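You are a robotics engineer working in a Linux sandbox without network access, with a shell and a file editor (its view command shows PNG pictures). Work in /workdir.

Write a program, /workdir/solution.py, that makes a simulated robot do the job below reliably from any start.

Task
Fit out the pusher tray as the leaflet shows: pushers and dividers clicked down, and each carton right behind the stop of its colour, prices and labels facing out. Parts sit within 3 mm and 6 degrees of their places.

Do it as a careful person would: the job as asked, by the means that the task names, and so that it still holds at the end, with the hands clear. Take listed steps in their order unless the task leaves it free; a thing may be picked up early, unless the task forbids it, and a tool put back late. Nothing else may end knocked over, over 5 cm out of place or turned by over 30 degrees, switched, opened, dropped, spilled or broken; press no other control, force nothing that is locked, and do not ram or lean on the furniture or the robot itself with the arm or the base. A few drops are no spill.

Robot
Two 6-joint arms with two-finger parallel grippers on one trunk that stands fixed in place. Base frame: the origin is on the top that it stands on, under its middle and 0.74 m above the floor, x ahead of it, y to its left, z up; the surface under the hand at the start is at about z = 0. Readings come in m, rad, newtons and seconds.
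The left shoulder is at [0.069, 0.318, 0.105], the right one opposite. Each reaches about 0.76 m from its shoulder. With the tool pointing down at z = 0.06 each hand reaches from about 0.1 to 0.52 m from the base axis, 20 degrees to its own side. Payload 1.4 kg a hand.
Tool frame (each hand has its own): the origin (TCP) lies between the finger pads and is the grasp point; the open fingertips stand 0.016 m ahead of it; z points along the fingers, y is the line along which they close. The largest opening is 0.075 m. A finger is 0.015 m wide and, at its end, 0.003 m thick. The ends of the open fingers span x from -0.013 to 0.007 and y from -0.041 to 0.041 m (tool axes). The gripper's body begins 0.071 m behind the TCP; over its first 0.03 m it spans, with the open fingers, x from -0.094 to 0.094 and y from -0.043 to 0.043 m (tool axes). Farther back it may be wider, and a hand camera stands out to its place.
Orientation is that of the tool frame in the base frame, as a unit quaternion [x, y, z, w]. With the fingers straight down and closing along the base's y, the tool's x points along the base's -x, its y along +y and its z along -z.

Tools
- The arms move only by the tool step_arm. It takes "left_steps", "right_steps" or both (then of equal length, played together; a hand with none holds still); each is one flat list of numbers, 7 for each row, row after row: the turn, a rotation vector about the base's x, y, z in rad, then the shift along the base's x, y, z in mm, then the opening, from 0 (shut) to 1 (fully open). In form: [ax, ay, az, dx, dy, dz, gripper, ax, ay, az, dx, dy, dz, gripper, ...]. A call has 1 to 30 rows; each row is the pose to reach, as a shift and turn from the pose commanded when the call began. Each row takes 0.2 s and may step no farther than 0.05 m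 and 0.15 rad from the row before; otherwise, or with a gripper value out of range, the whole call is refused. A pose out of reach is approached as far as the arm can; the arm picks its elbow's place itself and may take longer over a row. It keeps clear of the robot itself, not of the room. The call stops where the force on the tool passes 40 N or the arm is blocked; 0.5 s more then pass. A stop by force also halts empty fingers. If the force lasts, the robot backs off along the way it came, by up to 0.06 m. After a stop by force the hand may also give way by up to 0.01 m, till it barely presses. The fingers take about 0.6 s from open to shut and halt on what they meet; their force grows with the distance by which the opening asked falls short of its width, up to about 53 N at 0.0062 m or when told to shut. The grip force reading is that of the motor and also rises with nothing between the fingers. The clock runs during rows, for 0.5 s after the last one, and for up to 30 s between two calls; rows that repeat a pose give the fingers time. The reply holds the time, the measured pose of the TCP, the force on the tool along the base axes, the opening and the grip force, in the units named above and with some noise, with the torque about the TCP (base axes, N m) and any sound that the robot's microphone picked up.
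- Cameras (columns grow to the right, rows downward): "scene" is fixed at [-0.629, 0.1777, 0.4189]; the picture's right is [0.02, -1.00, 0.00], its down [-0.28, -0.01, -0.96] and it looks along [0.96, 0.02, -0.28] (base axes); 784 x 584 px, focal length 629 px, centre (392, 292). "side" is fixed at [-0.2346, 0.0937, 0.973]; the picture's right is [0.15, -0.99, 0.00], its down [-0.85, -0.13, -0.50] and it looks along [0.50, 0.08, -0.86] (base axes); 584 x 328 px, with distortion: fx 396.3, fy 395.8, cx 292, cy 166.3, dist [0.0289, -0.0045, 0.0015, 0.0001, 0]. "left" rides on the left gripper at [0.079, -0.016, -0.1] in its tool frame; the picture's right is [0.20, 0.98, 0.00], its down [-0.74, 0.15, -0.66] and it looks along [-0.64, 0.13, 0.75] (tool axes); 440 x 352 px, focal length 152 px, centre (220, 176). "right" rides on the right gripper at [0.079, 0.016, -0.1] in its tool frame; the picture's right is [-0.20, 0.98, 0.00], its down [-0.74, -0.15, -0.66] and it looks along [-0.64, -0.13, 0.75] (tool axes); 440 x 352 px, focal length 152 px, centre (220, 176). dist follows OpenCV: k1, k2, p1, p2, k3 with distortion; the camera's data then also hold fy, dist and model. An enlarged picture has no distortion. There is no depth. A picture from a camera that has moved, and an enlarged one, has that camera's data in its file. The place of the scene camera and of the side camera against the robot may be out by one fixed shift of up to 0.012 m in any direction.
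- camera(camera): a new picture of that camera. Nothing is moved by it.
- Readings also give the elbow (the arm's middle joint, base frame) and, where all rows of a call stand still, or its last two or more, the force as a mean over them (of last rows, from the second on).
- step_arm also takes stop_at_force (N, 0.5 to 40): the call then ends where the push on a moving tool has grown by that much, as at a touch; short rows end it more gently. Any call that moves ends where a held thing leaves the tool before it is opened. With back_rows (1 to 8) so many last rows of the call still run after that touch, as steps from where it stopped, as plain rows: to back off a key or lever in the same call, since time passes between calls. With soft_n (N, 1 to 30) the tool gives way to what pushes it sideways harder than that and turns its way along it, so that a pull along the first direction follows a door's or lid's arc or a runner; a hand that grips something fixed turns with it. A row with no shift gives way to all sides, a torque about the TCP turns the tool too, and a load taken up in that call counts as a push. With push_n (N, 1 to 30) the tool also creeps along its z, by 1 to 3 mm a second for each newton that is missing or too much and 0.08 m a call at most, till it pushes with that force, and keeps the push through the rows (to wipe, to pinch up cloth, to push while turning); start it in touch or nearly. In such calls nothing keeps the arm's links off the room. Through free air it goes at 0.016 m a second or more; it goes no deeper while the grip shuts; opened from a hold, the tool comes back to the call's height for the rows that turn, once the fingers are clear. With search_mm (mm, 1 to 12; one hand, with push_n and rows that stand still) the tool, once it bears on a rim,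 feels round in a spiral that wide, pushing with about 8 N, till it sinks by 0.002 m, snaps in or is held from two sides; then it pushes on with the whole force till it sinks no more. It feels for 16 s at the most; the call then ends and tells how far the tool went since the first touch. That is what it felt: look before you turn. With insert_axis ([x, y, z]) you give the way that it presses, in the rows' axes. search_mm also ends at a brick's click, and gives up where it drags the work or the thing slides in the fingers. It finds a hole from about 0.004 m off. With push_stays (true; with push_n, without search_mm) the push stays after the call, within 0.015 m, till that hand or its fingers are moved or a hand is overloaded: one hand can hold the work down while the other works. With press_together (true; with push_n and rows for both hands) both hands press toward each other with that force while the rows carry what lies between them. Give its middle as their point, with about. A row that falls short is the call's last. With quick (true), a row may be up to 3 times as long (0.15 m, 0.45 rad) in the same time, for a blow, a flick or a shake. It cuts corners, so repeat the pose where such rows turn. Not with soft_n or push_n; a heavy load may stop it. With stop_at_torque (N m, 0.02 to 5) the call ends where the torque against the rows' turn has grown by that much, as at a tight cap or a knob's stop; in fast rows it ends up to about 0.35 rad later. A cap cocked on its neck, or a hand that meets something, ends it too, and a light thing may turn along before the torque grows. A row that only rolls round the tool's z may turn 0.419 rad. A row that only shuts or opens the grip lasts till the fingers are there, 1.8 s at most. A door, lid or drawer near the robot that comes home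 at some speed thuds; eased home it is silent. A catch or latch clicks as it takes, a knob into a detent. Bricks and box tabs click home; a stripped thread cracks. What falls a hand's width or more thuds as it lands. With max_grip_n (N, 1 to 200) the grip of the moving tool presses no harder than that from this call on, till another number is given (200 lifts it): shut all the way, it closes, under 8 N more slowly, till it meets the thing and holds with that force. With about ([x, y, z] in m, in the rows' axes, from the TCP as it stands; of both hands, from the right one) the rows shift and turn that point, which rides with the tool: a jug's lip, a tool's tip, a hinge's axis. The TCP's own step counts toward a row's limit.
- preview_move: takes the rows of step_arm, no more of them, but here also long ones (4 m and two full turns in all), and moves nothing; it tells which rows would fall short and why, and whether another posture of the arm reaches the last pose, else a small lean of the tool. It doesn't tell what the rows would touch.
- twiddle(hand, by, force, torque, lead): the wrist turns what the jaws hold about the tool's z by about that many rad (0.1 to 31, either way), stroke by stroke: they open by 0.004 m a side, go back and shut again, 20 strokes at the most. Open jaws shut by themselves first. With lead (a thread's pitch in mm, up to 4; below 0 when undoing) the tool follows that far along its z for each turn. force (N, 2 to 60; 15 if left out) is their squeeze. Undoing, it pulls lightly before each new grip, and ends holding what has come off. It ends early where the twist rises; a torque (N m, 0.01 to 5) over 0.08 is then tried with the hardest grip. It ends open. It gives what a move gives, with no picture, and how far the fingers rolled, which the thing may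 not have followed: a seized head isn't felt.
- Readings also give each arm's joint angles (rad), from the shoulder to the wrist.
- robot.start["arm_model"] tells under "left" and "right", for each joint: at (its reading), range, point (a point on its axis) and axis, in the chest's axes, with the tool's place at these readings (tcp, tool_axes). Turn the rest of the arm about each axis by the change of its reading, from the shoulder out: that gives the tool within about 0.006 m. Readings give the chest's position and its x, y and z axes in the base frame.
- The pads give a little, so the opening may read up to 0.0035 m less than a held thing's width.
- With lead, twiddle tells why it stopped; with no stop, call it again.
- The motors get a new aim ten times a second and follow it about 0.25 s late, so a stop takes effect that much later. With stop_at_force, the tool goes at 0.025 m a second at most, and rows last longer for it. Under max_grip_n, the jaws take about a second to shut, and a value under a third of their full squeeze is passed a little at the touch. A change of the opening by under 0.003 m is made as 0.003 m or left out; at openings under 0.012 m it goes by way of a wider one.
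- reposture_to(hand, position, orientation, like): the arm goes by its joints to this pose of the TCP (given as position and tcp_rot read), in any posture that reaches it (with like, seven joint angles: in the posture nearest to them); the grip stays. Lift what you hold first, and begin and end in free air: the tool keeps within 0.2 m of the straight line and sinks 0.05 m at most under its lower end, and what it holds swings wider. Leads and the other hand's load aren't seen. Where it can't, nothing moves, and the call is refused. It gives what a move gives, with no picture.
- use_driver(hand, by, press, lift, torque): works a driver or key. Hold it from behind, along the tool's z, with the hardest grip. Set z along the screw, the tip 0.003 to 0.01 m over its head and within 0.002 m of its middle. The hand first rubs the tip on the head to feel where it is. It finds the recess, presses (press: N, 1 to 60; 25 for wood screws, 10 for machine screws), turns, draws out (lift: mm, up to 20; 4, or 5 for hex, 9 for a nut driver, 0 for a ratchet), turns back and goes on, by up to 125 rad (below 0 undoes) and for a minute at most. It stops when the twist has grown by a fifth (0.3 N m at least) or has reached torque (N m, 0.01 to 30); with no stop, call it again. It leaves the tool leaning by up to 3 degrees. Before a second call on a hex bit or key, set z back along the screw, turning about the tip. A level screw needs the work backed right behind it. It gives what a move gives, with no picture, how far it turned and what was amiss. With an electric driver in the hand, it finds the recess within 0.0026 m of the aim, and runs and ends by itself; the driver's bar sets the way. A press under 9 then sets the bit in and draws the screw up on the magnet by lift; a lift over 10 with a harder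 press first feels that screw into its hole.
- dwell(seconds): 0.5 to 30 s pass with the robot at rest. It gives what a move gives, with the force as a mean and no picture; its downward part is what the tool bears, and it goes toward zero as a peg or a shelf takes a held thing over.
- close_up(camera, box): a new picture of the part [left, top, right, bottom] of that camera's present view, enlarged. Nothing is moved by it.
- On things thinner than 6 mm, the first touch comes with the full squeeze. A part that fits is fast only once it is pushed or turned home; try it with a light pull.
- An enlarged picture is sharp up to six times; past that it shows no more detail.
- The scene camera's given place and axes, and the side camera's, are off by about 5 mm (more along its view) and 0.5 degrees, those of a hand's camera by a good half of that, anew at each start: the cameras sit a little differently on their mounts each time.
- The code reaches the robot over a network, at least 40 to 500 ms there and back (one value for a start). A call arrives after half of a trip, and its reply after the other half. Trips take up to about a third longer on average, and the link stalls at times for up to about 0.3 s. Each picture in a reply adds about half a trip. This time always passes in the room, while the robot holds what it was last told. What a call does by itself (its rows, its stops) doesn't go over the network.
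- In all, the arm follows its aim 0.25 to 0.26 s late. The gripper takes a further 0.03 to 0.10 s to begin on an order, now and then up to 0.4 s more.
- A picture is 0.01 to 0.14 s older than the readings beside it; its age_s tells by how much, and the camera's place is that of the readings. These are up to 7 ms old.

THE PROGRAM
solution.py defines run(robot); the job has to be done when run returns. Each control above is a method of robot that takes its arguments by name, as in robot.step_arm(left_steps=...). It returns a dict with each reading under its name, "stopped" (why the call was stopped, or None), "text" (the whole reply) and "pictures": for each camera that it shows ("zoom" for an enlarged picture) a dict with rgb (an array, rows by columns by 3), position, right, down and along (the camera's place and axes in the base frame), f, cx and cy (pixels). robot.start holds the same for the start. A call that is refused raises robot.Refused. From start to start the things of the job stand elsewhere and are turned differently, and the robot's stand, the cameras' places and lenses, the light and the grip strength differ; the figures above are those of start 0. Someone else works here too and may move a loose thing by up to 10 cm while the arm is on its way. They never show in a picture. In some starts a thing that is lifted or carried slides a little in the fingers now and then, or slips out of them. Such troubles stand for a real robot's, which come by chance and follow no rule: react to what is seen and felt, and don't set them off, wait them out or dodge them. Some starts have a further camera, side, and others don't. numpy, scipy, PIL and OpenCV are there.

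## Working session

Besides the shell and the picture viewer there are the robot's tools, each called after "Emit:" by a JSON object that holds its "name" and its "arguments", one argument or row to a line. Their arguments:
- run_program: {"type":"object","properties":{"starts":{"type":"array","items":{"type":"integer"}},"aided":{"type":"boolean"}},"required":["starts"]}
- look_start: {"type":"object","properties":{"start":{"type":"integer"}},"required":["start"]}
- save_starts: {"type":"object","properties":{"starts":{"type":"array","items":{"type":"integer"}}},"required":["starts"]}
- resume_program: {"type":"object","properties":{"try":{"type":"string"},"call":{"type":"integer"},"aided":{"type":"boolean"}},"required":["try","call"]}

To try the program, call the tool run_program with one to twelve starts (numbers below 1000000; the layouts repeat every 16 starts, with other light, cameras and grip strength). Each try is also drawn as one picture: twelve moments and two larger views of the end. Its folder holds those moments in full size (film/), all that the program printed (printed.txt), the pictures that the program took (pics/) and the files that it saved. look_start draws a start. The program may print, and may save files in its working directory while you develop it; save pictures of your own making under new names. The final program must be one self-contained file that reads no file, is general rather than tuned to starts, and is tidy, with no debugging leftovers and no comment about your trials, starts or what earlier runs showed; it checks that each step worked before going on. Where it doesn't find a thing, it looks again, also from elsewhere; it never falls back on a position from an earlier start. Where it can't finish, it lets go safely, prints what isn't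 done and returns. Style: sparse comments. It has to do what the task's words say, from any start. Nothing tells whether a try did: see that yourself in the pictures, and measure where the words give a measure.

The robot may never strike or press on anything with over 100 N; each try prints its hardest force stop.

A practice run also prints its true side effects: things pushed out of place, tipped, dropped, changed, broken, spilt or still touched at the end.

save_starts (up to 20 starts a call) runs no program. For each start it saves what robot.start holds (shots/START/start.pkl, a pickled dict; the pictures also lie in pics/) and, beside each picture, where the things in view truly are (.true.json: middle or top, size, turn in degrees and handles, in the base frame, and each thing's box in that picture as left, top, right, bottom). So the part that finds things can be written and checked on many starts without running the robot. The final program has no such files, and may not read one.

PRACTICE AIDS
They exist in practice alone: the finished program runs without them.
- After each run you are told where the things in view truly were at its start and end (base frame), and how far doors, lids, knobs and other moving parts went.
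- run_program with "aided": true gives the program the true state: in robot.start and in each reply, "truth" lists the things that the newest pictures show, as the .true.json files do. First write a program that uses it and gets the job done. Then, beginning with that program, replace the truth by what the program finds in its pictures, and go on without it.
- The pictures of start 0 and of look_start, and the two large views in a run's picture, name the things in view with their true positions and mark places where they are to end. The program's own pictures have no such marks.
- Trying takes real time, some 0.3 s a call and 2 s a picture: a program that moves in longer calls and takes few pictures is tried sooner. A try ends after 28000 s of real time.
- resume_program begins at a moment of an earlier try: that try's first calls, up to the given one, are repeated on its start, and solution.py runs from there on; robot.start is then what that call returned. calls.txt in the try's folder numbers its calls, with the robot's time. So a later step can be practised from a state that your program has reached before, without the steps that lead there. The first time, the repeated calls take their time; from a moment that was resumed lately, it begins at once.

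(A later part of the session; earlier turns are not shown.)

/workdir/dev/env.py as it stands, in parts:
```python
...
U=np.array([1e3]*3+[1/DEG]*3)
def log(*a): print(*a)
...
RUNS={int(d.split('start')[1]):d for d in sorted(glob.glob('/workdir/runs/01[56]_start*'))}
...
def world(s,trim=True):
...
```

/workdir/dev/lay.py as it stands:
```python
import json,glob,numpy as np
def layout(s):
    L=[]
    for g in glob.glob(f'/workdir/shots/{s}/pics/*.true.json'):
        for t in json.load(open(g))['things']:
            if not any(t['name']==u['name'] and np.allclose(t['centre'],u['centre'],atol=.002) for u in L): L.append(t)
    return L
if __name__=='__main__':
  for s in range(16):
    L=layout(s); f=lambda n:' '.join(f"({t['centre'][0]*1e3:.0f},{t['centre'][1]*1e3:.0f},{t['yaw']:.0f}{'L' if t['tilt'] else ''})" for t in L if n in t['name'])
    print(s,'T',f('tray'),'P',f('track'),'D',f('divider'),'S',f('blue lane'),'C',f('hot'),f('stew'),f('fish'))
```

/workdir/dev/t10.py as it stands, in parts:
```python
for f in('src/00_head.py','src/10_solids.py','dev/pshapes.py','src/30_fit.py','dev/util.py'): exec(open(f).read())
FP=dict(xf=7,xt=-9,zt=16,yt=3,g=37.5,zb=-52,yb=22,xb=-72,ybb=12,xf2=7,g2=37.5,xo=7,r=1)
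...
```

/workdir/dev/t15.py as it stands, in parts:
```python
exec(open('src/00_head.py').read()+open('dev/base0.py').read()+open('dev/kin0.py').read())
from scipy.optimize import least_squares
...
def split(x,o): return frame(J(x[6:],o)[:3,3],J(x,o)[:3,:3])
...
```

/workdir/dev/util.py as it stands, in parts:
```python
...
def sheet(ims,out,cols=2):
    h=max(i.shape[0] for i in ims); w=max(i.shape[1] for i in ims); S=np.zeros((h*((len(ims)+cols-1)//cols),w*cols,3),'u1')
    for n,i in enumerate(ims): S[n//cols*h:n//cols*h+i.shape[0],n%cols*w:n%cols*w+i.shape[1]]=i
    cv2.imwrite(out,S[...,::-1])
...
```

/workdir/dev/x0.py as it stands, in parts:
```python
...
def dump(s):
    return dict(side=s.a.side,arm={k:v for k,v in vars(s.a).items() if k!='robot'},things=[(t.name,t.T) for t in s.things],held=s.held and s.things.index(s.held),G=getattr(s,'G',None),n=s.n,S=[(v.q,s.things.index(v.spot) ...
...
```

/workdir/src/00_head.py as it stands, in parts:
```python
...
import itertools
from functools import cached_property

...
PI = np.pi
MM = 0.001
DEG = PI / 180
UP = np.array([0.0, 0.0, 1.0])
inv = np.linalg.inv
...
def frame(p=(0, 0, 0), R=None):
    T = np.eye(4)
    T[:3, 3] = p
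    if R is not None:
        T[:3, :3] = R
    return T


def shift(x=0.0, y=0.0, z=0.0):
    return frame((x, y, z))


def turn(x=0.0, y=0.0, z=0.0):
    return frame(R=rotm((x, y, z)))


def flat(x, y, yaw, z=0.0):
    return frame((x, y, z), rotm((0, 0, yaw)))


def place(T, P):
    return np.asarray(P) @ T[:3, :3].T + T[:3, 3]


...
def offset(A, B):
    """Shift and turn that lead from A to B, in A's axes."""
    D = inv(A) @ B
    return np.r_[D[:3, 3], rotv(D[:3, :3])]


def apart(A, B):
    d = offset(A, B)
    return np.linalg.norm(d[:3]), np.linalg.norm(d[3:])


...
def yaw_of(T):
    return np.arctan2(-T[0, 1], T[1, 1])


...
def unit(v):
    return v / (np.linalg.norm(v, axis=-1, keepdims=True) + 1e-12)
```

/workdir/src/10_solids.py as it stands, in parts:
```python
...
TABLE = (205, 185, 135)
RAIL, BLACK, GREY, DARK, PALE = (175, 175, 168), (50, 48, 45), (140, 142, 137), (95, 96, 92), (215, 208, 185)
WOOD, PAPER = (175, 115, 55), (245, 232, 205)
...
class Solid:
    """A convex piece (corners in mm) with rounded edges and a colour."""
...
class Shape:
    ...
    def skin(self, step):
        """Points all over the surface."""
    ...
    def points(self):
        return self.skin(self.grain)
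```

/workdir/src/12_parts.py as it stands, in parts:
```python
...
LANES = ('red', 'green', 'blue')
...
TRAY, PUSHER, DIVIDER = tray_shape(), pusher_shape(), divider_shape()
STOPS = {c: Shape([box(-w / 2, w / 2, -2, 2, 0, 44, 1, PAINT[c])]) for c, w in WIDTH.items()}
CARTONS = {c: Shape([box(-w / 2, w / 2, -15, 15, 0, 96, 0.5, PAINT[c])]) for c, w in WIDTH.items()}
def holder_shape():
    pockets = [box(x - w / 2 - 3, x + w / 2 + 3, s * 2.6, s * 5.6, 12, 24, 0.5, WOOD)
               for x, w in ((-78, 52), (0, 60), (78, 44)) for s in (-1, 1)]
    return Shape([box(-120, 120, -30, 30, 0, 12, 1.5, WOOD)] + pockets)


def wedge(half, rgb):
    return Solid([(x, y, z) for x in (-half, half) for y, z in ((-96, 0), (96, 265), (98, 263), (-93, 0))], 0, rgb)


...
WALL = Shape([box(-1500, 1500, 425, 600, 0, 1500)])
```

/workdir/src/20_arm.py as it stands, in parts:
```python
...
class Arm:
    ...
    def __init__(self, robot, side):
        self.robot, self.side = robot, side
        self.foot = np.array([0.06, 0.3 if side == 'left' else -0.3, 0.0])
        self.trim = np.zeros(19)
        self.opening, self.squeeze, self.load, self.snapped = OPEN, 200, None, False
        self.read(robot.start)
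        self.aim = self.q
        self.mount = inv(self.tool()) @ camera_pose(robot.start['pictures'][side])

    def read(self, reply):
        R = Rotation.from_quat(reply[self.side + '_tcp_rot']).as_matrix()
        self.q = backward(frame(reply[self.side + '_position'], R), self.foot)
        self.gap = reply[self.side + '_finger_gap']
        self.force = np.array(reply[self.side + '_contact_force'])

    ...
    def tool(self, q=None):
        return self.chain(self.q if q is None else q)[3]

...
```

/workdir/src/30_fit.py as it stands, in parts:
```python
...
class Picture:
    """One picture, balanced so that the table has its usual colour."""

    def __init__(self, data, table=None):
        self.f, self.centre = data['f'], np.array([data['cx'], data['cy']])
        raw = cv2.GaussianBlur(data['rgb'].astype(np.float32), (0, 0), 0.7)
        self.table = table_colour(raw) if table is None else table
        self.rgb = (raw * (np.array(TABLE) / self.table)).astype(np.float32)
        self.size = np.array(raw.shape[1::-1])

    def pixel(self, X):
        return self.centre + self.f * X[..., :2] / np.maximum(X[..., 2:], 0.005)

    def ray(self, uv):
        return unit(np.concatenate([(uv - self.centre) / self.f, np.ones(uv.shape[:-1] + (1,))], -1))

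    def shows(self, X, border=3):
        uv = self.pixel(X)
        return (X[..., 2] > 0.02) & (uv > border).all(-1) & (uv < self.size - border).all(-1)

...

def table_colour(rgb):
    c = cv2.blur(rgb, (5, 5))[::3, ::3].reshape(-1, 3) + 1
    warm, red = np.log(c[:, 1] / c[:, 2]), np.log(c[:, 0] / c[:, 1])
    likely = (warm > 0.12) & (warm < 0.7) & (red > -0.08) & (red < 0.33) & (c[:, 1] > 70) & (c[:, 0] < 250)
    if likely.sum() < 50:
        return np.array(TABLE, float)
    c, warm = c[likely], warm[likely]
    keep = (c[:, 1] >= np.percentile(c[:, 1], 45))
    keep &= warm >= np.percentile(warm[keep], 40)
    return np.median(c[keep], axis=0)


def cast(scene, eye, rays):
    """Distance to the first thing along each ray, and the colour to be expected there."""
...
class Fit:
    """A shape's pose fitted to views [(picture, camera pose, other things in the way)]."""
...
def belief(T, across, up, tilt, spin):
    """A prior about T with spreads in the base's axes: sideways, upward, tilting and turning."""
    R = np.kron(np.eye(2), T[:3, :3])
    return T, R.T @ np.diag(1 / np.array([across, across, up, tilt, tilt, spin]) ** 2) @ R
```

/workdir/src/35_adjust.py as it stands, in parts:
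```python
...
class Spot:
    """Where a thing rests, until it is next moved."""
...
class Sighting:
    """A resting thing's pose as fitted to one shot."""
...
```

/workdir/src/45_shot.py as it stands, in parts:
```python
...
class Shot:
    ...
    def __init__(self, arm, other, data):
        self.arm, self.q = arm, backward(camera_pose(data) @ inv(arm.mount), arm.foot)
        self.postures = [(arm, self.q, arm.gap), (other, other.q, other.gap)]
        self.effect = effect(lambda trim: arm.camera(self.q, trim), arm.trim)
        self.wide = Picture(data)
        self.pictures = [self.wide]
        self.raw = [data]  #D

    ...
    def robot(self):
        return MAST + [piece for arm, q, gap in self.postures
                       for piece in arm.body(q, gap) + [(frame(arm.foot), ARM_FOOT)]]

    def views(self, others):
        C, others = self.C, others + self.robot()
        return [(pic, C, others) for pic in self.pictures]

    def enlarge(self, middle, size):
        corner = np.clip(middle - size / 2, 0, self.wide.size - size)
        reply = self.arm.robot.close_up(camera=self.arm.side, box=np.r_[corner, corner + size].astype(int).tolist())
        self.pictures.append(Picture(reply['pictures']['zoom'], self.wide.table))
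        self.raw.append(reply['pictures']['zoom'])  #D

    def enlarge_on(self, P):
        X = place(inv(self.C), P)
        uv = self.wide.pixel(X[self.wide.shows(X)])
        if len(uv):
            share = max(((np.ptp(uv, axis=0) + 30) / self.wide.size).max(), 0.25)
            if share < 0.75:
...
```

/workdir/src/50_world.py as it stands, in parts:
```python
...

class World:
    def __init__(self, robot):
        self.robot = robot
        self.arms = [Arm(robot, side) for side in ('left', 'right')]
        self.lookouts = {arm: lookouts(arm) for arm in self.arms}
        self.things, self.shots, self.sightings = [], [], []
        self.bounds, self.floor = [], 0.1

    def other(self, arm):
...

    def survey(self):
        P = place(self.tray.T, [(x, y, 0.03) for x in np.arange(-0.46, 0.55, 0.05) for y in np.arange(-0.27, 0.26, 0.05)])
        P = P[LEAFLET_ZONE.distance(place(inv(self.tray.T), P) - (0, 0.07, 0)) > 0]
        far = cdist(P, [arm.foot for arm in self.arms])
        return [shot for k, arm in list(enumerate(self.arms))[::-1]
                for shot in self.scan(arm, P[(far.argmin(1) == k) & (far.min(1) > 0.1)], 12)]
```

View /workdir/v/a.png

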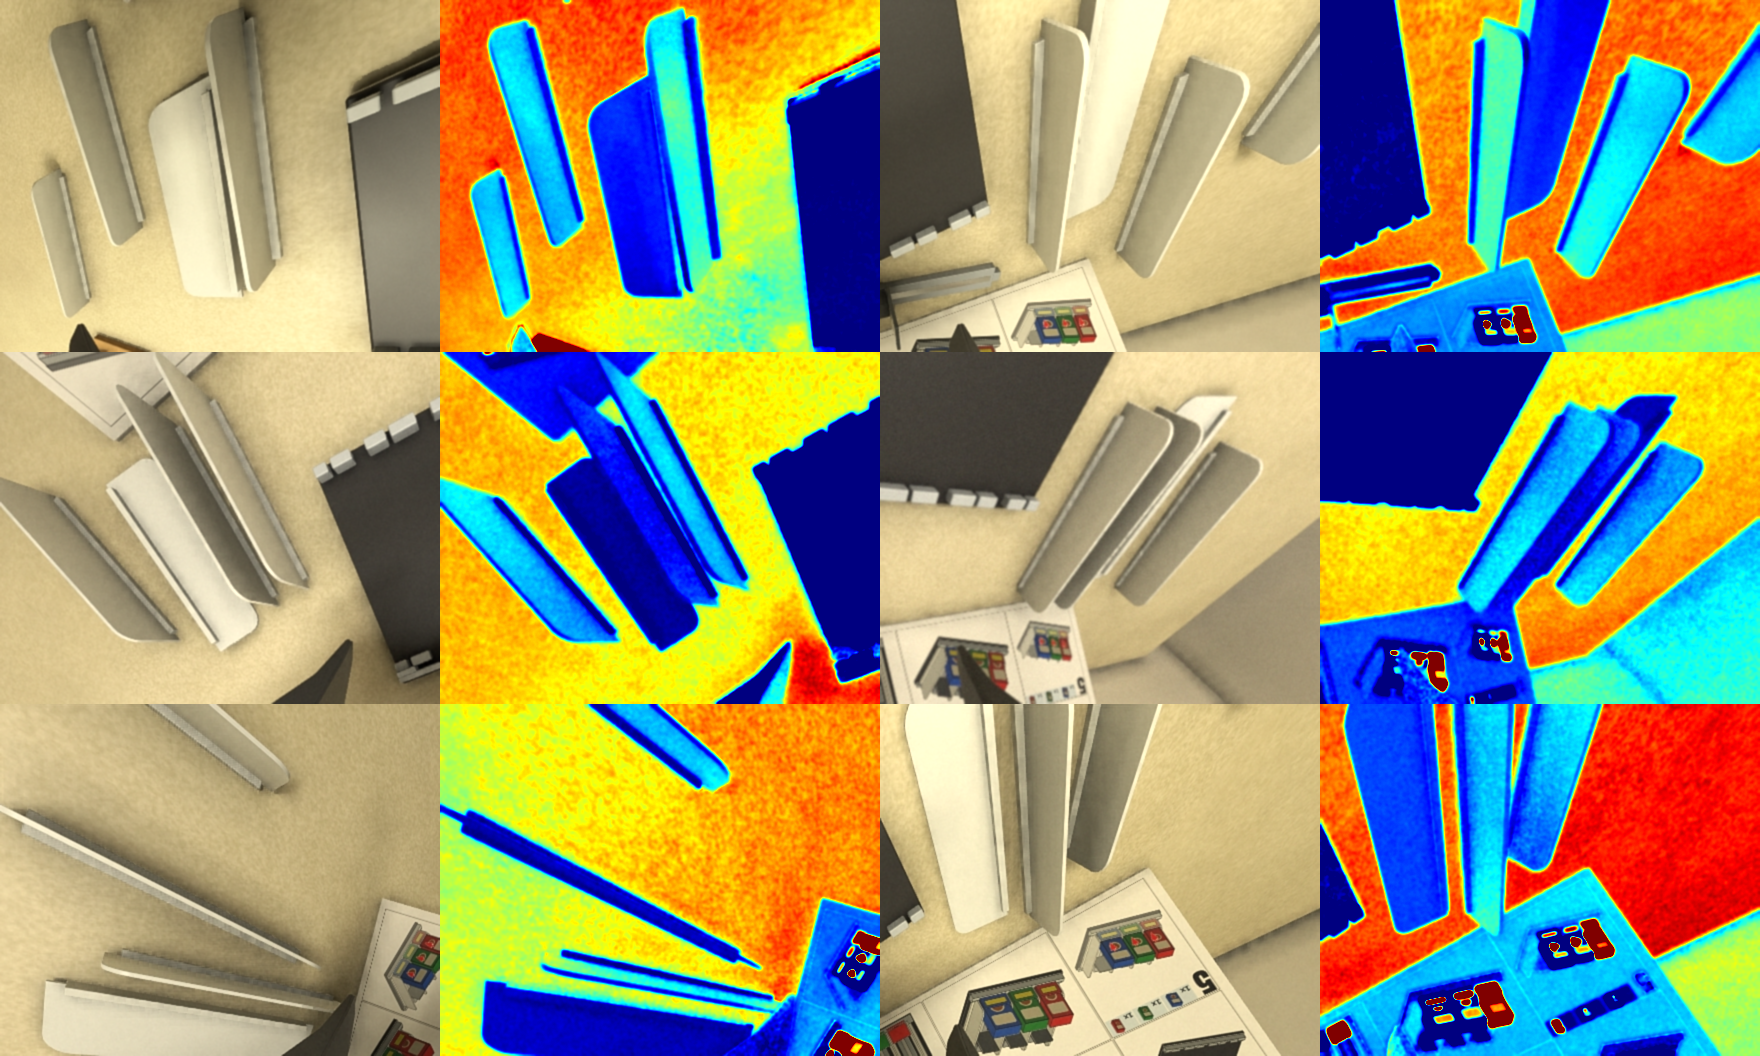

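```bash
cd /workdir; python3 - <<'E'
p='src/30_fit.py'; s=open(p).read()
s=s.replace('''    def __init__(self, data, table=None):
        self.f, self.centre = data['f'], np.array([data['cx'], data['cy']])
        raw = cv2.GaussianBlur(data['rgb'].astype(np.float32), (0, 0), 0.7)
        self.table = table_colour(raw) if table is None else table
        self.rgb = (raw * (np.array(TABLE) / self.table)).astype(np.float32)
        self.size = np.array(raw.shape[1::-1])
''','''    def __init__(self, data, table):
        self.f, self.centre, self.table = data['f'], np.array([data['cx'], data['cy']]), table
        self.raw, self.size = data['rgb'], np.array(data['rgb'].shape[1::-1])

    @property
    @lru_cache(maxsize=40)
    def rgb(self):
        return cv2.GaussianBlur(self.raw * np.float32(TABLE / self.table), (0, 0), 0.7)

    @cached_property
    def stuff(self):
        return classify(cv2.GaussianBlur(self.rgb, (0, 0), 0.7))
''')
s=s.replace('''def table_colour(rgb):
    c = cv2.blur(rgb, (5, 5))[::3, ::3].reshape(-1, 3) + 1
''','''STUFF = {name: k for k, name in enumerate(('other', 'table', 'grey', 'dark', 'wood', 'red', 'green', 'blue'))}


def classify(rgb):
    r, g, b = np.moveaxis(np.log(rgb + 4), -1, 0)
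    light, warm, red = g - np.log(TABLE[1]), g - b, r - g
    tan = warm + 1.5 * red + 0.08 * light
    tests = {'blue': warm < -0.08, 'green': red < -0.15, 'red': red > 0.55, 'wood': (red > 0.2) & (tan > 0.68),
             'dark': (light < -0.65) & (tan < 0.4), 'grey': tan < 0.375, 'table': (tan > 0.405) & (tan < 0.68)}
    return np.select(list(tests.values()), [STUFF[name] for name in tests]).astype(np.uint8)


def table_colour(rgb):
    c = cv2.blur(rgb, (5, 5))[::3, ::3].reshape(-1, 3) + 1.0
''')
open(p,'w').write(s)
p='src/00_head.py'; s=open(p).read()
s=s.replace("import cached_property","import cached_property, lru_cache")
open(p,'w').write(s)
p='src/20_arm.py'; s=open(p).read()
s=s.replace("self.trim = np.zeros(19)","self.trim, self.tables = np.zeros(19), []")
open(p,'w').write(s)
p='src/45_shot.py'; s=open(p).read()
s=s.replace("        self.wide = Picture(data)\n","        arm.tables.append(table_colour(data['rgb']))\n        self.wide = Picture(data, np.median(arm.tables[:30], axis=0))\n")
s=s.replace('''    def views(self, others):
        C, others = self.C, others + self.robot()
        return [(pic, C, others) for pic in self.pictures]
''','''    def views(self, others):
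        C, others = self.C, others + self.robot()
        return [(pic, C, others) for pic in self.pictures]

    def detail(self, P, scene):
        """For each point the picture that shows it best, its place there and the pixels to a metre (0 if hidden)."""
        C = self.C
        X = place(inv(C), P)
        far = np.linalg.norm(X, axis=1)
        f = np.array([pic.f * pic.shows(X) for pic in self.pictures])
        best, fine = f.argmax(0), f.max(0) / far
        i = np.flatnonzero(fine)
        fine[i] *= cast(scene + self.robot(), C[:3, 3], unit(P[i] - C[:3, 3]))[0] > far[i] - 4 * MM
        return best, np.array([pic.pixel(X) for pic in self.pictures])[best, np.arange(len(P))], fine
''')
open(p,'w').write(s)
p='src/12_parts.py'; s=open(p).read()
a=s.index("def wedge"); b=s.index("WALL =")
s=s[:a]+'''def wedge(x0, x1, section, rgb=BLACK):
    return Shape([Solid([(x, y, z) for x in (x0, x1) for y, z in section], 0, rgb)], 0.02)


HOLDER = holder_shape()
LEAFLET = wedge(-210, 210, ((-96, 1), (94, 265), (96, 263), (-93, 0)), PAPER)
LEAFLET_STAND = wedge(-215, 215, ((-100, 0), (92, 270), (130, 270), (130, 0)))
LEAFLET_ZONE = wedge(-380, 270, ((150, 0), (345, 275), (450, 275), (450, 0)))
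'''+s[b:]
open(p,'w').write(s)
E
cat > src/42_kinds.py <<'E'
# ---------------------------------------------------------------- kinds of things

def rests_of(shape):
    """The poses in which a shape stays on a level top."""
    weights = [ConvexHull(s.corners).volume for s in shape.solids]
    centre = np.average([s.corners.mean(0) for s in shape.solids], axis=0, weights=weights)
    rests = []
    for *n, d in ConvexHull(shape.corners).equations:
        T = frame((0, 0, -d), Rotation.align_vectors([-UP], [n])[0].as_matrix())
        P, c = place(T, shape.corners), place(T, centre)
        margin = -(ConvexHull(P[P[:, 2] < 0.1 * MM, :2]).equations @ (*c[:2], 1)).max()
        if margin > 0.12 * c[2] and not any(R[2, :3] @ T[2, :3] > 0.995 for R in rests):
            rests.append(T)
    return sorted(rests, key=lambda T: -T[2, 2])


class Kind:
    """A sort of thing. Its flips leave its shape as it is; marks (points, normals, +-1) tell them apart."""

    def __init__(self, name, shape, stuff, axes='', rests=None, marks=None):
        self.name, self.shape, self.marks = name, shape, marks
        self.stuff = [STUFF[s] for s in stuff]
        self.flips = [np.eye(4)] + [frame(shape.middle) @ turn(**{a: PI}) @ frame(-shape.middle) for a in axes]
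        self.rests = rests or rests_of(shape)

    def distance(self, A, B):
        P = self.shape.corners
        return min(np.linalg.norm(place(A @ F, P) - place(B, P), axis=1).max() for F in self.flips)

    def settled(self, T):
        """The nearest pose of rest."""
        m = place(T, self.shape.middle)
        R = min((R @ F for R in self.rests for F in self.flips),
                key=lambda R: np.linalg.norm(R[2, :3] - T[2, :3]) + 10 * abs(place(R, self.shape.middle)[2] - m[2]))
        R = turn(z=yaw_of(T @ inv(R))) @ R
        return shift(*(m - place(R, self.shape.middle))[:2]) @ R

    @cached_property
    def templates(self):
        """For each pose of rest, points on the thing and points just beside it."""
        rng, templates = np.random.default_rng(0), []
        for R in self.rests:
            if any(np.allclose((R @ F)[2], S[2], atol=0.004) for S, _, _ in templates for F in self.flips):
                continue
            R = shift(*-place(R, self.shape.middle)[:2]) @ R
            on = rng.permutation(place(R, self.shape.skin(0.007)))
            on = on[on[:, 2] < 0.1]
            off = on[rng.integers(len(on), size=2000)] + unit(rng.normal(size=(2000, 3))) * 0.018
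            off = off[(self.shape.distance(place(inv(R), off)) > 0.011) & (off[:, 2] > 0) & (off[:, 2] < 0.1)]
            templates.append((R, on[:110], off[:70]))
        return templates


UPRIGHT = [np.eye(4)]
TRAY_KIND = Kind('tray', TRAY, ['dark'], rests=UPRIGHT)
LEAFLET_KIND = Kind('leaflet', LEAFLET, ['grey', 'dark'], rests=UPRIGHT)
HOLDER_KIND = Kind('stop holder', HOLDER, ['wood'], 'z', UPRIGHT)
PUSHER_KIND = Kind('pusher', PUSHER, ['grey', 'dark'])
DIVIDER_KIND = Kind('divider', DIVIDER, ['grey'], 'z')
STOP_KINDS = {c: Kind(c + ' stop', STOPS[c], [c], 'zxy', [shift(z=0.012)] + rests_of(STOPS[c])) for c in LANES}
CARTON_KINDS = {c: Kind(c + ' carton', CARTONS[c], [c], 'zxy') for c in LANES}


E
cat > src/47_find.py <<'E'
class Evidence:
    """What the shots say fills each cell over the table, leaving out what known things explain."""

    CELL = np.array([0.005, 0.005, 0.008])

    def __init__(self, shots, known, low, high):
        self.origin = np.r_[low, 0.004]
        self.size = np.r_[np.ceil((high - low) / self.CELL[:2]), 13].astype(int)
        P = np.float32(self.origin + np.indices(self.size).reshape(3, -1).T * self.CELL)
        self.votes = np.zeros((len(STUFF), len(P)), np.float32)
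        for shot in shots:
            C, scene = shot.C, known + shot.robot()
            X = place(np.float32(inv(C)), P)
            far = np.linalg.norm(X, axis=1)
            left = (far < 0.65) & (C[2, 3] - P[:, 2] > 0.33 * far)
            for pic in shot.pictures[::-1]:
                i = np.flatnonzero(left)
                i = i[pic.shows(X[i], 1)]
                left[i] = False
                grid = np.stack(np.meshgrid(*(np.arange(2, n, 4) for n in pic.size)), -1)
                depth, rgb = cast(scene, C[:3, 3], pic.ray(grid.reshape(-1, 2)) @ C[:3, :3].T)
                depth = cv2.erode(depth.reshape(grid.shape[:2]), np.ones((3, 3)))
                expected = cv2.dilate(classify(rgb).reshape(depth.shape), np.ones((3, 3)))
                u, v = pic.pixel(X[i]).astype(int).T
                stuff, cell = pic.stuff[v, u], (v // 4, u // 4)
                new = (far[i] < depth[cell] + 0.012) & ((stuff != expected[cell]) | (stuff == STUFF['table']))
                self.votes[stuff[new], i[new]] += np.minimum(1, pic.f / far[i[new]] / 900)

    def guesses(self, kind, count):
        """The poses in which the kind's shape matches the cells best."""
        E = (self.votes[kind.stuff].sum(0) - 1.5 * self.votes[STUFF['table']]) / (self.votes.sum(0) + 0.3)
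        pad = int(kind.shape.radius / self.CELL[0]) + 6
        E = np.pad(E.reshape(self.size), ((pad, pad), (pad, pad), (0, 0)))
        strides, found = np.array(E.strides) // E.itemsize, []
        yaws = np.arange(0, 2 * PI, 5 * DEG)
        for R, on, off in kind.templates:
            level = int(on[np.linalg.norm(on[:, :2], axis=1).argmin(), 2] / self.CELL[2])
            cells = np.argwhere(cv2.dilate(np.ascontiguousarray(E[..., level]), np.ones((3, 3))) > 0.25)
            for yaw in yaws if len(cells) else []:
                a, b = (np.take(E, (cells @ strides[:2])[:, None] + (np.round(
                    (place(turn(z=yaw), P) - (0, 0, 0.004)) / self.CELL).astype(int) @ strides)) for P in (on, off))
                score = a.mean(1) - 0.5 * b.clip(-0.5, 1).mean(1) - 0.25
                for k in np.argsort(-score)[:60]:
                    if score[k] > 0:
                        found.append((score[k], *self.origin[:2] + (cells[k] - pad) * self.CELL[:2], yaw, R))
        guesses = []
        for score, x, y, yaw, R in sorted(found, key=lambda f: -f[0])[:1500]:
            T = flat(x, y, yaw) @ R
            if all(kind.distance(T, S) > 0.014 + 0.05 * kind.shape.radius for _, S in guesses):
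                guesses.append((score, T))
                if len(guesses) == count:
                    break
        return guesses


class Match:
    """A guess of where a thing rests, fitted to the shots that show it best."""

    def __init__(self, kind, T, shots, others, reach=8, most=4):
        shape = kind.shape
        P = place(T, shape.points[::len(shape.points) // 50 + 1])
        worth = [np.minimum(shot.detail(P, others)[2], 1200).mean() for shot in shots]
        shots = [shots[i] for i in np.argsort(worth)[::-1][:most] if worth[i] > max(60, 0.4 * max(worth))]
        views = [[v for v in shot.views(others) if v[0].shows(place(inv(v[1]), P)).any()] for shot in shots]
        prior = belief(T, 1.5 * reach * MM, 1.2 * MM, 0.4 * DEG, 1.5 * reach * MM / shape.radius)
        T = Fit([v for some in views for v in some], shape, T, prior, np.geomspace(reach, 2, 5), 11).T
        prior = belief(T, 2.5 * MM, 2 * MM, 0.5 * DEG, 1 * DEG)
        self.fits = {shot: Fit(some, shape, T, prior, (3, 2, 1.3, 0.8)) for shot, some in zip(shots, views)}
        self.kind, self.T = kind, kind.settled(T)
        self.seen = sum(fit.seen for fit in self.fits.values())
        self.score = sum(fit.hits for fit in self.fits.values()) / (self.seen + 10)


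E
cat > dev/t24.py <<'E'
exec(open('/workdir/dev/env.py').read())
KINDS=[HOLDER_KIND,*CARTON_KINDS.values(),*STOP_KINDS.values(),PUSHER_KIND,DIVIDER_KIND]
if len(sys.argv)<2:
  for k in KINDS: print(k.name,[R[2].round(2) for R in k.rests],len(k.templates))
for s in map(int,sys.argv[1:] or [25]):
    w=world(s); shots=w.shots[2:]; t=time.time(); known=[(w.trayT,TRAY),(w.trayT,WALL)]
    ev=Evidence(shots,known,np.array([-.3,-.4]),np.array([.9,.8])); print('ev',time.time()-t)
    for k in [LEAFLET_KIND]+KINDS:
        t=time.time(); G=ev.guesses(k,{'pusher':9,'divider':14}.get(k.name,3)); print(k.name,'%.1fs'%(time.time()-t),end=': '); t=time.time()
        for sc,T in G:
            m=Match(k,T,shots,known); e=min([k.distance(m.T,S) for n,S,sh,tl in w.truth if sh is k.shape] or [0])
            print('%.2f/%.2f(%d) e%.0f%s;'%(sc,m.score,m.seen,e*1e3,'' if abs(T[2,2])>.9 else 'L'),end=' ')
            if k is LEAFLET_KIND: print(offset(w.trayT,m.T)[[0,1,5]]*U[[0,1,5]],end='')
        print('%.1fs'%(time.time()-t))
    E=[((ev.votes[[STUFF[x] for x in st]].sum(0)-1.5*ev.votes[1])/(ev.votes.sum(0)+.3)).reshape(ev.size)[...,l] for st in(['grey','dark'],['wood','red','green','blue']) for l in(0,2,5)]
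    sheet([cv2.resize(cv2.applyColorMap(((e[::-1,::-1]+1)*127).clip(0,255).astype('u1'),cv2.COLORMAP_JET)[...,::-1],None,fx=2,fy=2) for e in E],'/workdir/v/a.png',3)
E
python3 dev/t24.py
```

```text
stop holder [array([0., 0., 1., 0.])] 1
red carton [array([0., 0., 1., 0.]), array([0.  , 1.  , 0.  , 0.02]), array([-1.  ,  0.  ,  0.  ,  0.02]), array([1.  , 0.  , 0.  , 0.02]), array([-0.  , -1.  ,  0.  ,  0.02]), array([-0. ,  0. , -1. ,  0.1])] 3
green carton [array([0., 0., 1., 0.]), array([0.  , 1.  , 0.  , 0.02]), array([-1.  ,  0.  ,  0.  ,  0.03]), array([1.  , 0.  , 0.  , 0.03]), array([-0.  , -1.  ,  0.  ,  0.02]), array([-0. ,  0. , -1. ,  0.1])] 3
blue carton [array([0., 0., 1., 0.]), array([0.  , 1.  , 0.  , 0.02]), array([-1.  ,  0.  ,  0.  ,  0.03]), array([1.  , 0.  , 0.  , 0.03]), array([-0.  , -1.  ,  0.  ,  0.02]), array([-0. ,  0. , -1. ,  0.1])] 3
red stop [array([0.  , 0.  , 1.  , 0.01]), array([0., 1., 0., 0.]), array([-0., -1.,  0.,  0.])] 2
green stop [array([0.  , 0.  , 1.  , 0.01]), array([0., 1., 0., 0.]), array([-0., -1.,  0.,  0.])] 2
blue stop [array([0.  , 0.  , 1.  , 0.01]), array([0., 1., 0., 0.]), array([-0., -1.,  0.,  0.])] 2
pusher [array([0., 0., 1., 0.]), array([0.92, 0.  , 0.39, 0.01]), array([-0.92,  0.  ,  0.39,  0.01]), array([1.  , 0.04, 0.  , 0.02]), array([-1.  ,  0.04,  0.  ,  0.02]), array([-0.  , -0.7 , -0.72,  0.08]), array([ 0.  ,  0.44, -0.9 ,  0.05])] 7
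divider [array([0., 0., 1., 0.]), array([ 0.99,  0.  , -0.12,  0.01]), array([-0.99,  0.  , -0.12,  0.01])] 2
ev 5.746406316757202
leaflet 0.6s: 0.24/0.09(258) e0; [ -29.11  205.05 -124.32]0.23/0.08(257) e0; [ -27.6   193.46 -129.08]0.23/0.13(293) e0; [ -74.57  284.47 -170.03]0.4s
stop holder 0.0s: 0.39/0.56(829) e3; 0.24/0.56(827) e4; 0.20/0.56(828) e3; 0.5s
red carton 0.1s: 0.41/0.43(231) e6; 0.40/0.23(240) e25; 0.31/0.69(226) e6; 0.4s
green carton 0.1s: 0.40/0.78(232) e2; 0.29/0.21(249) e19; 0.25/0.82(243) e1; 0.4s
blue carton 0.1s: 0.38/0.69(203) e6; 0.33/0.34(202) e22; 0.32/0.57(211) e7; 0.4s
red stop 0.1s: 0.59/0.29(128) e577; 0.48/0.55(98) e2; 0.45/0.32(133) e581; 0.3s
green stop 0.1s: 0.33/0.16(154) e483; 0.33/0.22(144) e468; 0.31/0.22(158) e470; 0.3s
blue stop 0.0s: 0.32/0.32(158) e492; 0.30/0.22(133) e485; 0.28/0.26(129) e489; 0.3s
pusher 3.1s: 0.64/0.75(427) e4; 0.60/0.73(471) e5; 0.56/0.70(447) e5; 0.50/0.75(428) e4; 0.45/0.73(471) e5; 0.45/0.17(345) e215L; 0.45/0.09(386) e476L; 0.45/0.20(360) e302; 0.44/0.14(379) e193L; 1.3s
divider 0.7s: 0.47/0.13(259) e137; 0.43/0.17(245) e186; 0.43/0.47(370) e54L; 0.42/0.14(263) e146; 0.42/0.20(230) e194; 0.42/0.25(505) e243L; 0.41/0.27(490) e241L; 0.41/0.12(282) e126; 0.41/0.22(481) e242L; 0.41/0.23(468) e248L; 0.41/0.18(238) e190; 0.40/0.25(500) e243L; 0.40/0.11(297) e114; 0.40/0.22(486) e245L; 1.7s
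```

View /workdir/v/a.png

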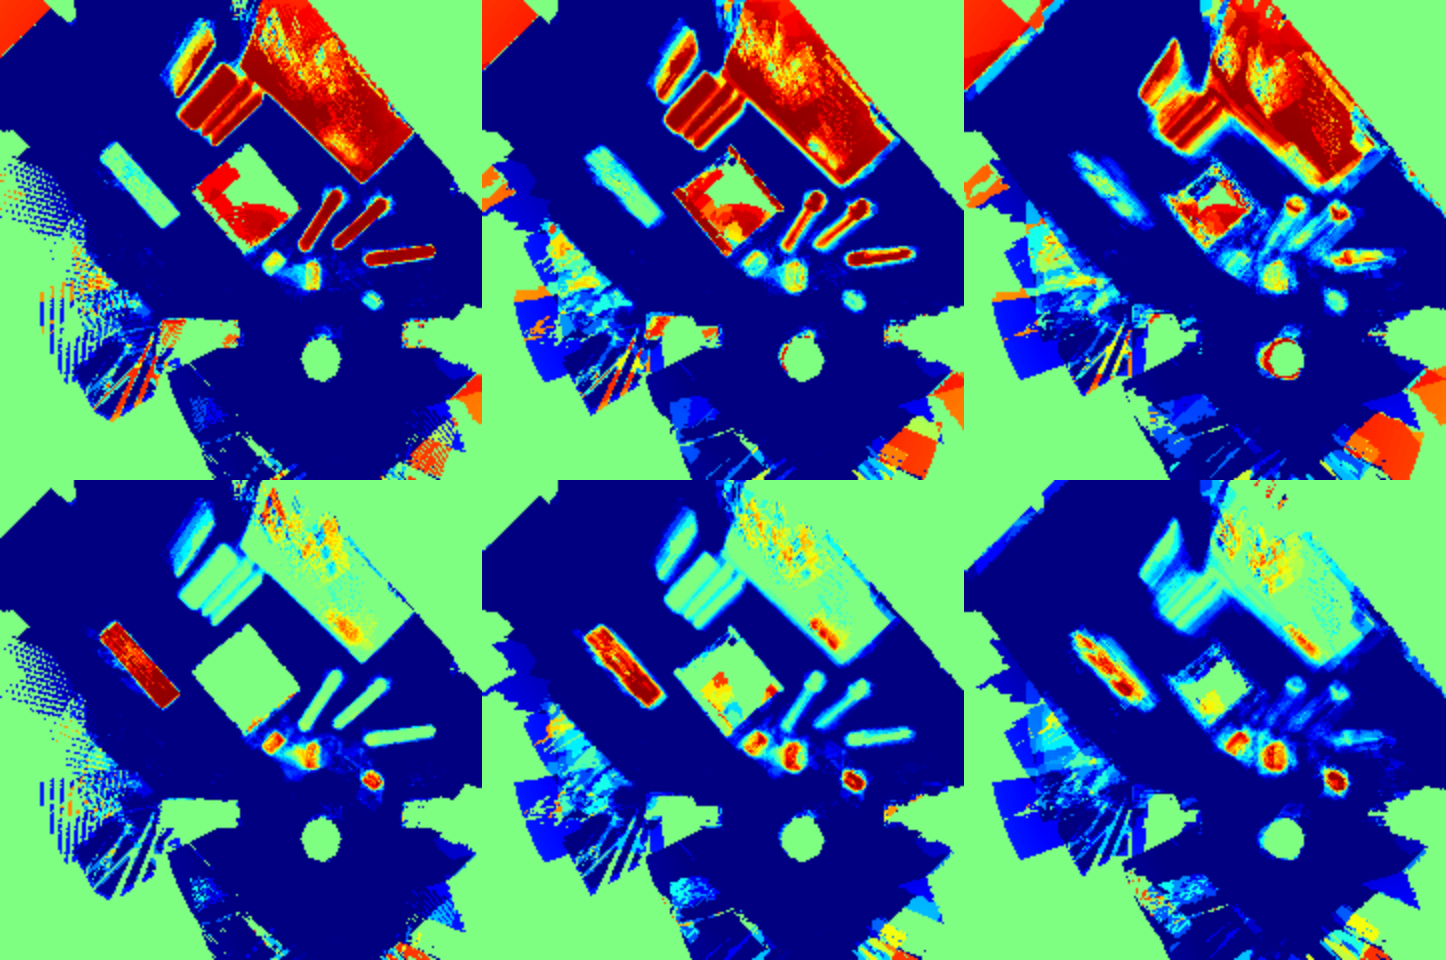

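```bash
cd /workdir; ls src
```

```text
00_head.py
10_solids.py
12_parts.py
14_robot.py
20_arm.py
30_fit.py
35_adjust.py
40_space.py
42_kinds.py
45_shot.py
47_find.py
50_world.py
```

```bash
cd /workdir; python3 - <<'E'
p='src/12_parts.py'; s=open(p).read()
s=s.replace('''LEAFLET = wedge(-210, 210, ((-96, 1), (94, 265), (96, 263), (-93, 0)), PAPER)
LEAFLET_STAND = wedge(-215, 215, ((-100, 0), (92, 270), (130, 270), (130, 0)))
''','''LEAFLET = wedge(-210, 210, ((-96, 0), (96, 265), (96, 0)), PAPER)
''')
open(p,'w').write(s)
p='src/47_find.py'; s=open(p).read()
s=s.replace('''                new = (far[i] < depth[cell] + 0.012) & ((stuff != expected[cell]) | (stuff == STUFF['table']))
                self.votes''','''                bare = (stuff == STUFF['table']) | (stuff == STUFF['dark']) & (stuff == expected[cell])
                new = (far[i] < depth[cell] + 0.005) & (bare | (stuff != expected[cell]))
                stuff[bare] = STUFF['table']
                self.votes''')
s=s.replace("P = np.float32(self.origin","self.P = P = np.float32(self.origin")
s=s.replace('''    def guesses(self, kind, count):
''','''    def explain(self, T, shape):
        X = place(inv(T), self.P)
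        i = np.flatnonzero(np.linalg.norm(X - shape.middle, axis=1) < shape.radius + 0.01)
        self.votes[:, i[shape.distance(X[i]) < 0.005]] = 0

    def guesses(self, kind, count, yaws=np.arange(0, 360, 5) * DEG):
''').replace("        yaws = np.arange(0, 2 * PI, 5 * DEG)\n","")
s=s.replace("score = a.mean(1) - 0.5 * b.clip(-0.5, 1).mean(1) - 0.25","score = a.mean(1) - 0.5 * b.clip(-0.5, 1).mean(1) - 0.2")
open(p,'w').write(s)
p='src/50_world.py'; s=open(p).read()
s=s.replace('''class World:''','''class Thing:
    """A thing of the job: not found yet, resting at a spot, held by an arm or fitted into the tray."""

    def __init__(self, kind):
        self.kind, self.shape, self.name = kind, kind.shape, kind.name
        self.spot = self.arm = self.grip = self.seat = None

    @property
    def T(self):
        if self.arm:
            return self.arm.tool() @ self.grip
        if self.seat is not None:
            return self.spot.T @ self.seat
        return self.spot and self.spot.T


class World:''')
s=s.replace('''        self.things, self.shots, self.sightings = [], [], []
''','''        kinds = [TRAY_KIND, LEAFLET_KIND, HOLDER_KIND, *CARTON_KINDS.values(), *STOP_KINDS.values()]
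        self.things = [Thing(kind) for kind in kinds + 3 * [PUSHER_KIND] + 4 * [DIVIDER_KIND]]
        self.tray, self.leaflet, self.holder = self.things[:3]
        self.shots, self.sightings = [], []
''')
s=s.replace('''    def survey(self):''','''    def adopt(self, thing, match):
        thing.spot = Spot(match.T)
        self.sightings += [Sighting(shot, thing.spot, fit) for shot, fit in match.fits.items()
                           if fit.score > 0.4 and thing is not self.leaflet]

    def find(self, things, shots, P):
        """Searches the shots for the things, within the box round the points."""
        evidence = Evidence(shots, self.scene() + self.bounds[:1], P.min(0)[:2] - 0.1, P.max(0)[:2] + 0.1)
        for thing in things:
            kind, best = thing.kind, None
            yaws = yaw_of(self.tray.T) + np.arange(-20, 21, 2.5) * DEG if thing is self.leaflet else np.arange(72) * 5 * DEG
            for _, T in evidence.guesses(kind, 10, yaws):
                match = Match(kind, T, shots, self.scene(), 14 if thing is self.leaflet else 8)
                taken = any(t.kind is kind and t.T is not None and kind.distance(match.T, t.T) < 0.015 for t in self.things)
                if not taken and (best is None or match.score > best.score):
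                    best = match
                    if best.score > 0.62:
                        break
            if best:
                best = max(best, Match(kind, best.T, shots, self.scene(), 4), key=lambda match: match.score)
                log('find', thing.name, '%.2f' % best.score, round(best.seen), best.T[:3, 3] * 1e3, best.T[2, :3])  #D
                if best.score > (0.2 if thing is self.leaflet else 0.42):
                    self.adopt(thing, best)
                    evidence.explain(best.T, kind.shape)

    def survey(self):''')
open(p,'w').write(s)
E
cat > dev/t24.py <<'E'
exec(open('/workdir/dev/env.py').read())
def log(*a): pass
SC={}
for s in list(map(int,sys.argv[1:])) or RUNS:
    w=world(s); shots=w.shots[2:]; t0=time.time(); w.tray.spot=Spot(w.trayT); w.bounds=[(w.trayT,WALL)]
    ad=w.adopt
    def adopt(t,m): t.m=m; ad(t,m)
    w.adopt=adopt
    P=place(w.trayT,[(x,y,0) for x in(-.46,.55) for y in(-.27,.3)])
    w.find(w.things[1:],shots,P); print(s,'%.0fs'%(time.time()-t0),end=' ')
    for t in w.things[1:]:
        if t.T is None: print('NO',t.name,end='; '); continue
        e=min([t.kind.distance(t.T,S) if not tl else np.linalg.norm(place(t.T,t.shape.middle)[:2]-S[:2,3]) for n,S,sh,tl in w.truth if sh is t.shape] or [0])
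        print(t.name[0]+t.name.split()[-1][0],'%.2f e%.0f%s'%(t.m.score,e*1e3,'' if abs(t.T[2,2])>.9 else 'L'),offset(w.trayT,t.T)[[0,1,5]]*U[[0,1,5]] if t is w.leaflet else '',end='; ')
    print()
    pickle.dump([t.T for t in w.things],open(f'/workdir/dev/found{s}.pkl','wb'))
E
python3 dev/t24.py
```

```text
3 26s ll 0.50 e0 [ 19.39 299.42  -3.38]; sh 0.60 e3 ; rc 0.69 e6 ; gc 0.78 e2 ; bc 0.86 e2 ; NO red stop; NO green stop; bs 0.75 e2 ; pp 0.74 e6 ; pp 0.64 e6 ; pp 0.70 e2 ; dd 0.79 e3 ; dd 0.75 e3 ; dd 0.73 e0L ; dd 0.76 e3 ; 
16 19s ll 0.62 e0 [ -3.7  309.89   3.97]; sh 0.60 e7 ; rc 0.74 e3 ; gc 0.79 e1 ; bc 0.81 e5 ; NO red stop; NO green stop; bs 0.72 e5 ; pp 0.74 e3 ; pp 0.73 e3 ; pp 0.73 e3 ; dd 0.79 e2 ; dd 0.78 e4 ; dd 0.73 e2 ; dd 0.74 e3 ; 
17 16s ll 0.65 e0 [-40.36 360.13   7.52]; sh 0.58 e3 ; rc 0.82 e2 ; gc 0.71 e2 ; bc 0.84 e1 ; NO red stop; gs 0.71 e552 ; NO blue stop; pp 0.77 e3 ; pp 0.77 e4 ; pp 0.81 e4 ; dd 0.70 e2 ; dd 0.74 e2 ; dd 0.76 e1 ; NO divider; 
23 13s ll 0.69 e0 [  7.07 306.99   2.7 ]; sh 0.57 e5 ; rc 0.78 e5 ; gc 0.80 e4 ; bc 0.83 e4 ; NO red stop; NO green stop; NO blue stop; pp 0.81 e3 ; pp 0.75 e3 ; pp 0.74 e2 ; dd 0.73 e2 ; dd 0.81 e4 ; dd 0.69 e3 ; dd 0.81 e4 ; 
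25 21s ll 0.42 e0 [-75.22 320.12   6.48]; sh 0.57 e3 ; rc 0.69 e5 ; gc 0.77 e2 ; bc 0.68 e6 ; NO red stop; NO green stop; NO blue stop; pp 0.75 e4 ; pp 0.74 e5 ; pp 0.70 e5 ; dd 0.73 e4 ; dd 0.49 e3L ; dd 0.74 e7 ; dd 0.44 e198 ; 
26 13s ll 0.80 e0 [-83.57 303.16   4.11]; sh 0.43 e5 ; rc 0.72 e8 ; gc 0.81 e2 ; bc 0.76 e9 ; NO red stop; NO green stop; bs 0.46 e472 ; pp 0.77 e4 ; pp 0.74 e2 ; pp 0.60 e6 ; dd 0.73 e1 ; dd 0.68 e4 ; dd 0.49 e4 ; NO divider; 
28 18s ll 0.57 e0 [-112.86  290.04   -2.66]; sh 0.55 e6 ; rc 0.83 e6 ; gc 0.71 e1 ; bc 0.82 e3 ; NO red stop; NO green stop; NO blue stop; pp 0.72 e2 ; pp 0.71 e7 ; pp 0.76 e6 ; dd 0.70 e4L ; dd 0.85 e4 ; dd 0.83 e5 ; dd 0.80 e3 ; 
30 20s ll 0.50 e0 [  1.88 317.75   3.65]; sh 0.55 e5 ; rc 0.77 e4 ; gc 0.76 e3 ; bc 0.67 e4 ; NO red stop; NO green stop; bs 0.52 e463 ; pp 0.66 e4 ; pp 0.75 e5 ; pp 0.63 e2 ; dd 0.79 e3 ; dd 0.75 e3 ; dd 0.78 e4 ; NO divider; 
31 12s ll 0.66 e0 [-99.15 299.92  -1.91]; sh 0.61 e4 ; rc 0.75 e6 ; gc 0.73 e2 ; bc 0.73 e6 ; NO red stop; NO green stop; NO blue stop; pp 0.71 e6 ; pp 0.74 e6 ; pp 0.71 e4 ; dd 0.70 e3 ; dd 0.73 e4 ; dd 0.71 e5 ; dd 0.64 e6 ; 
```

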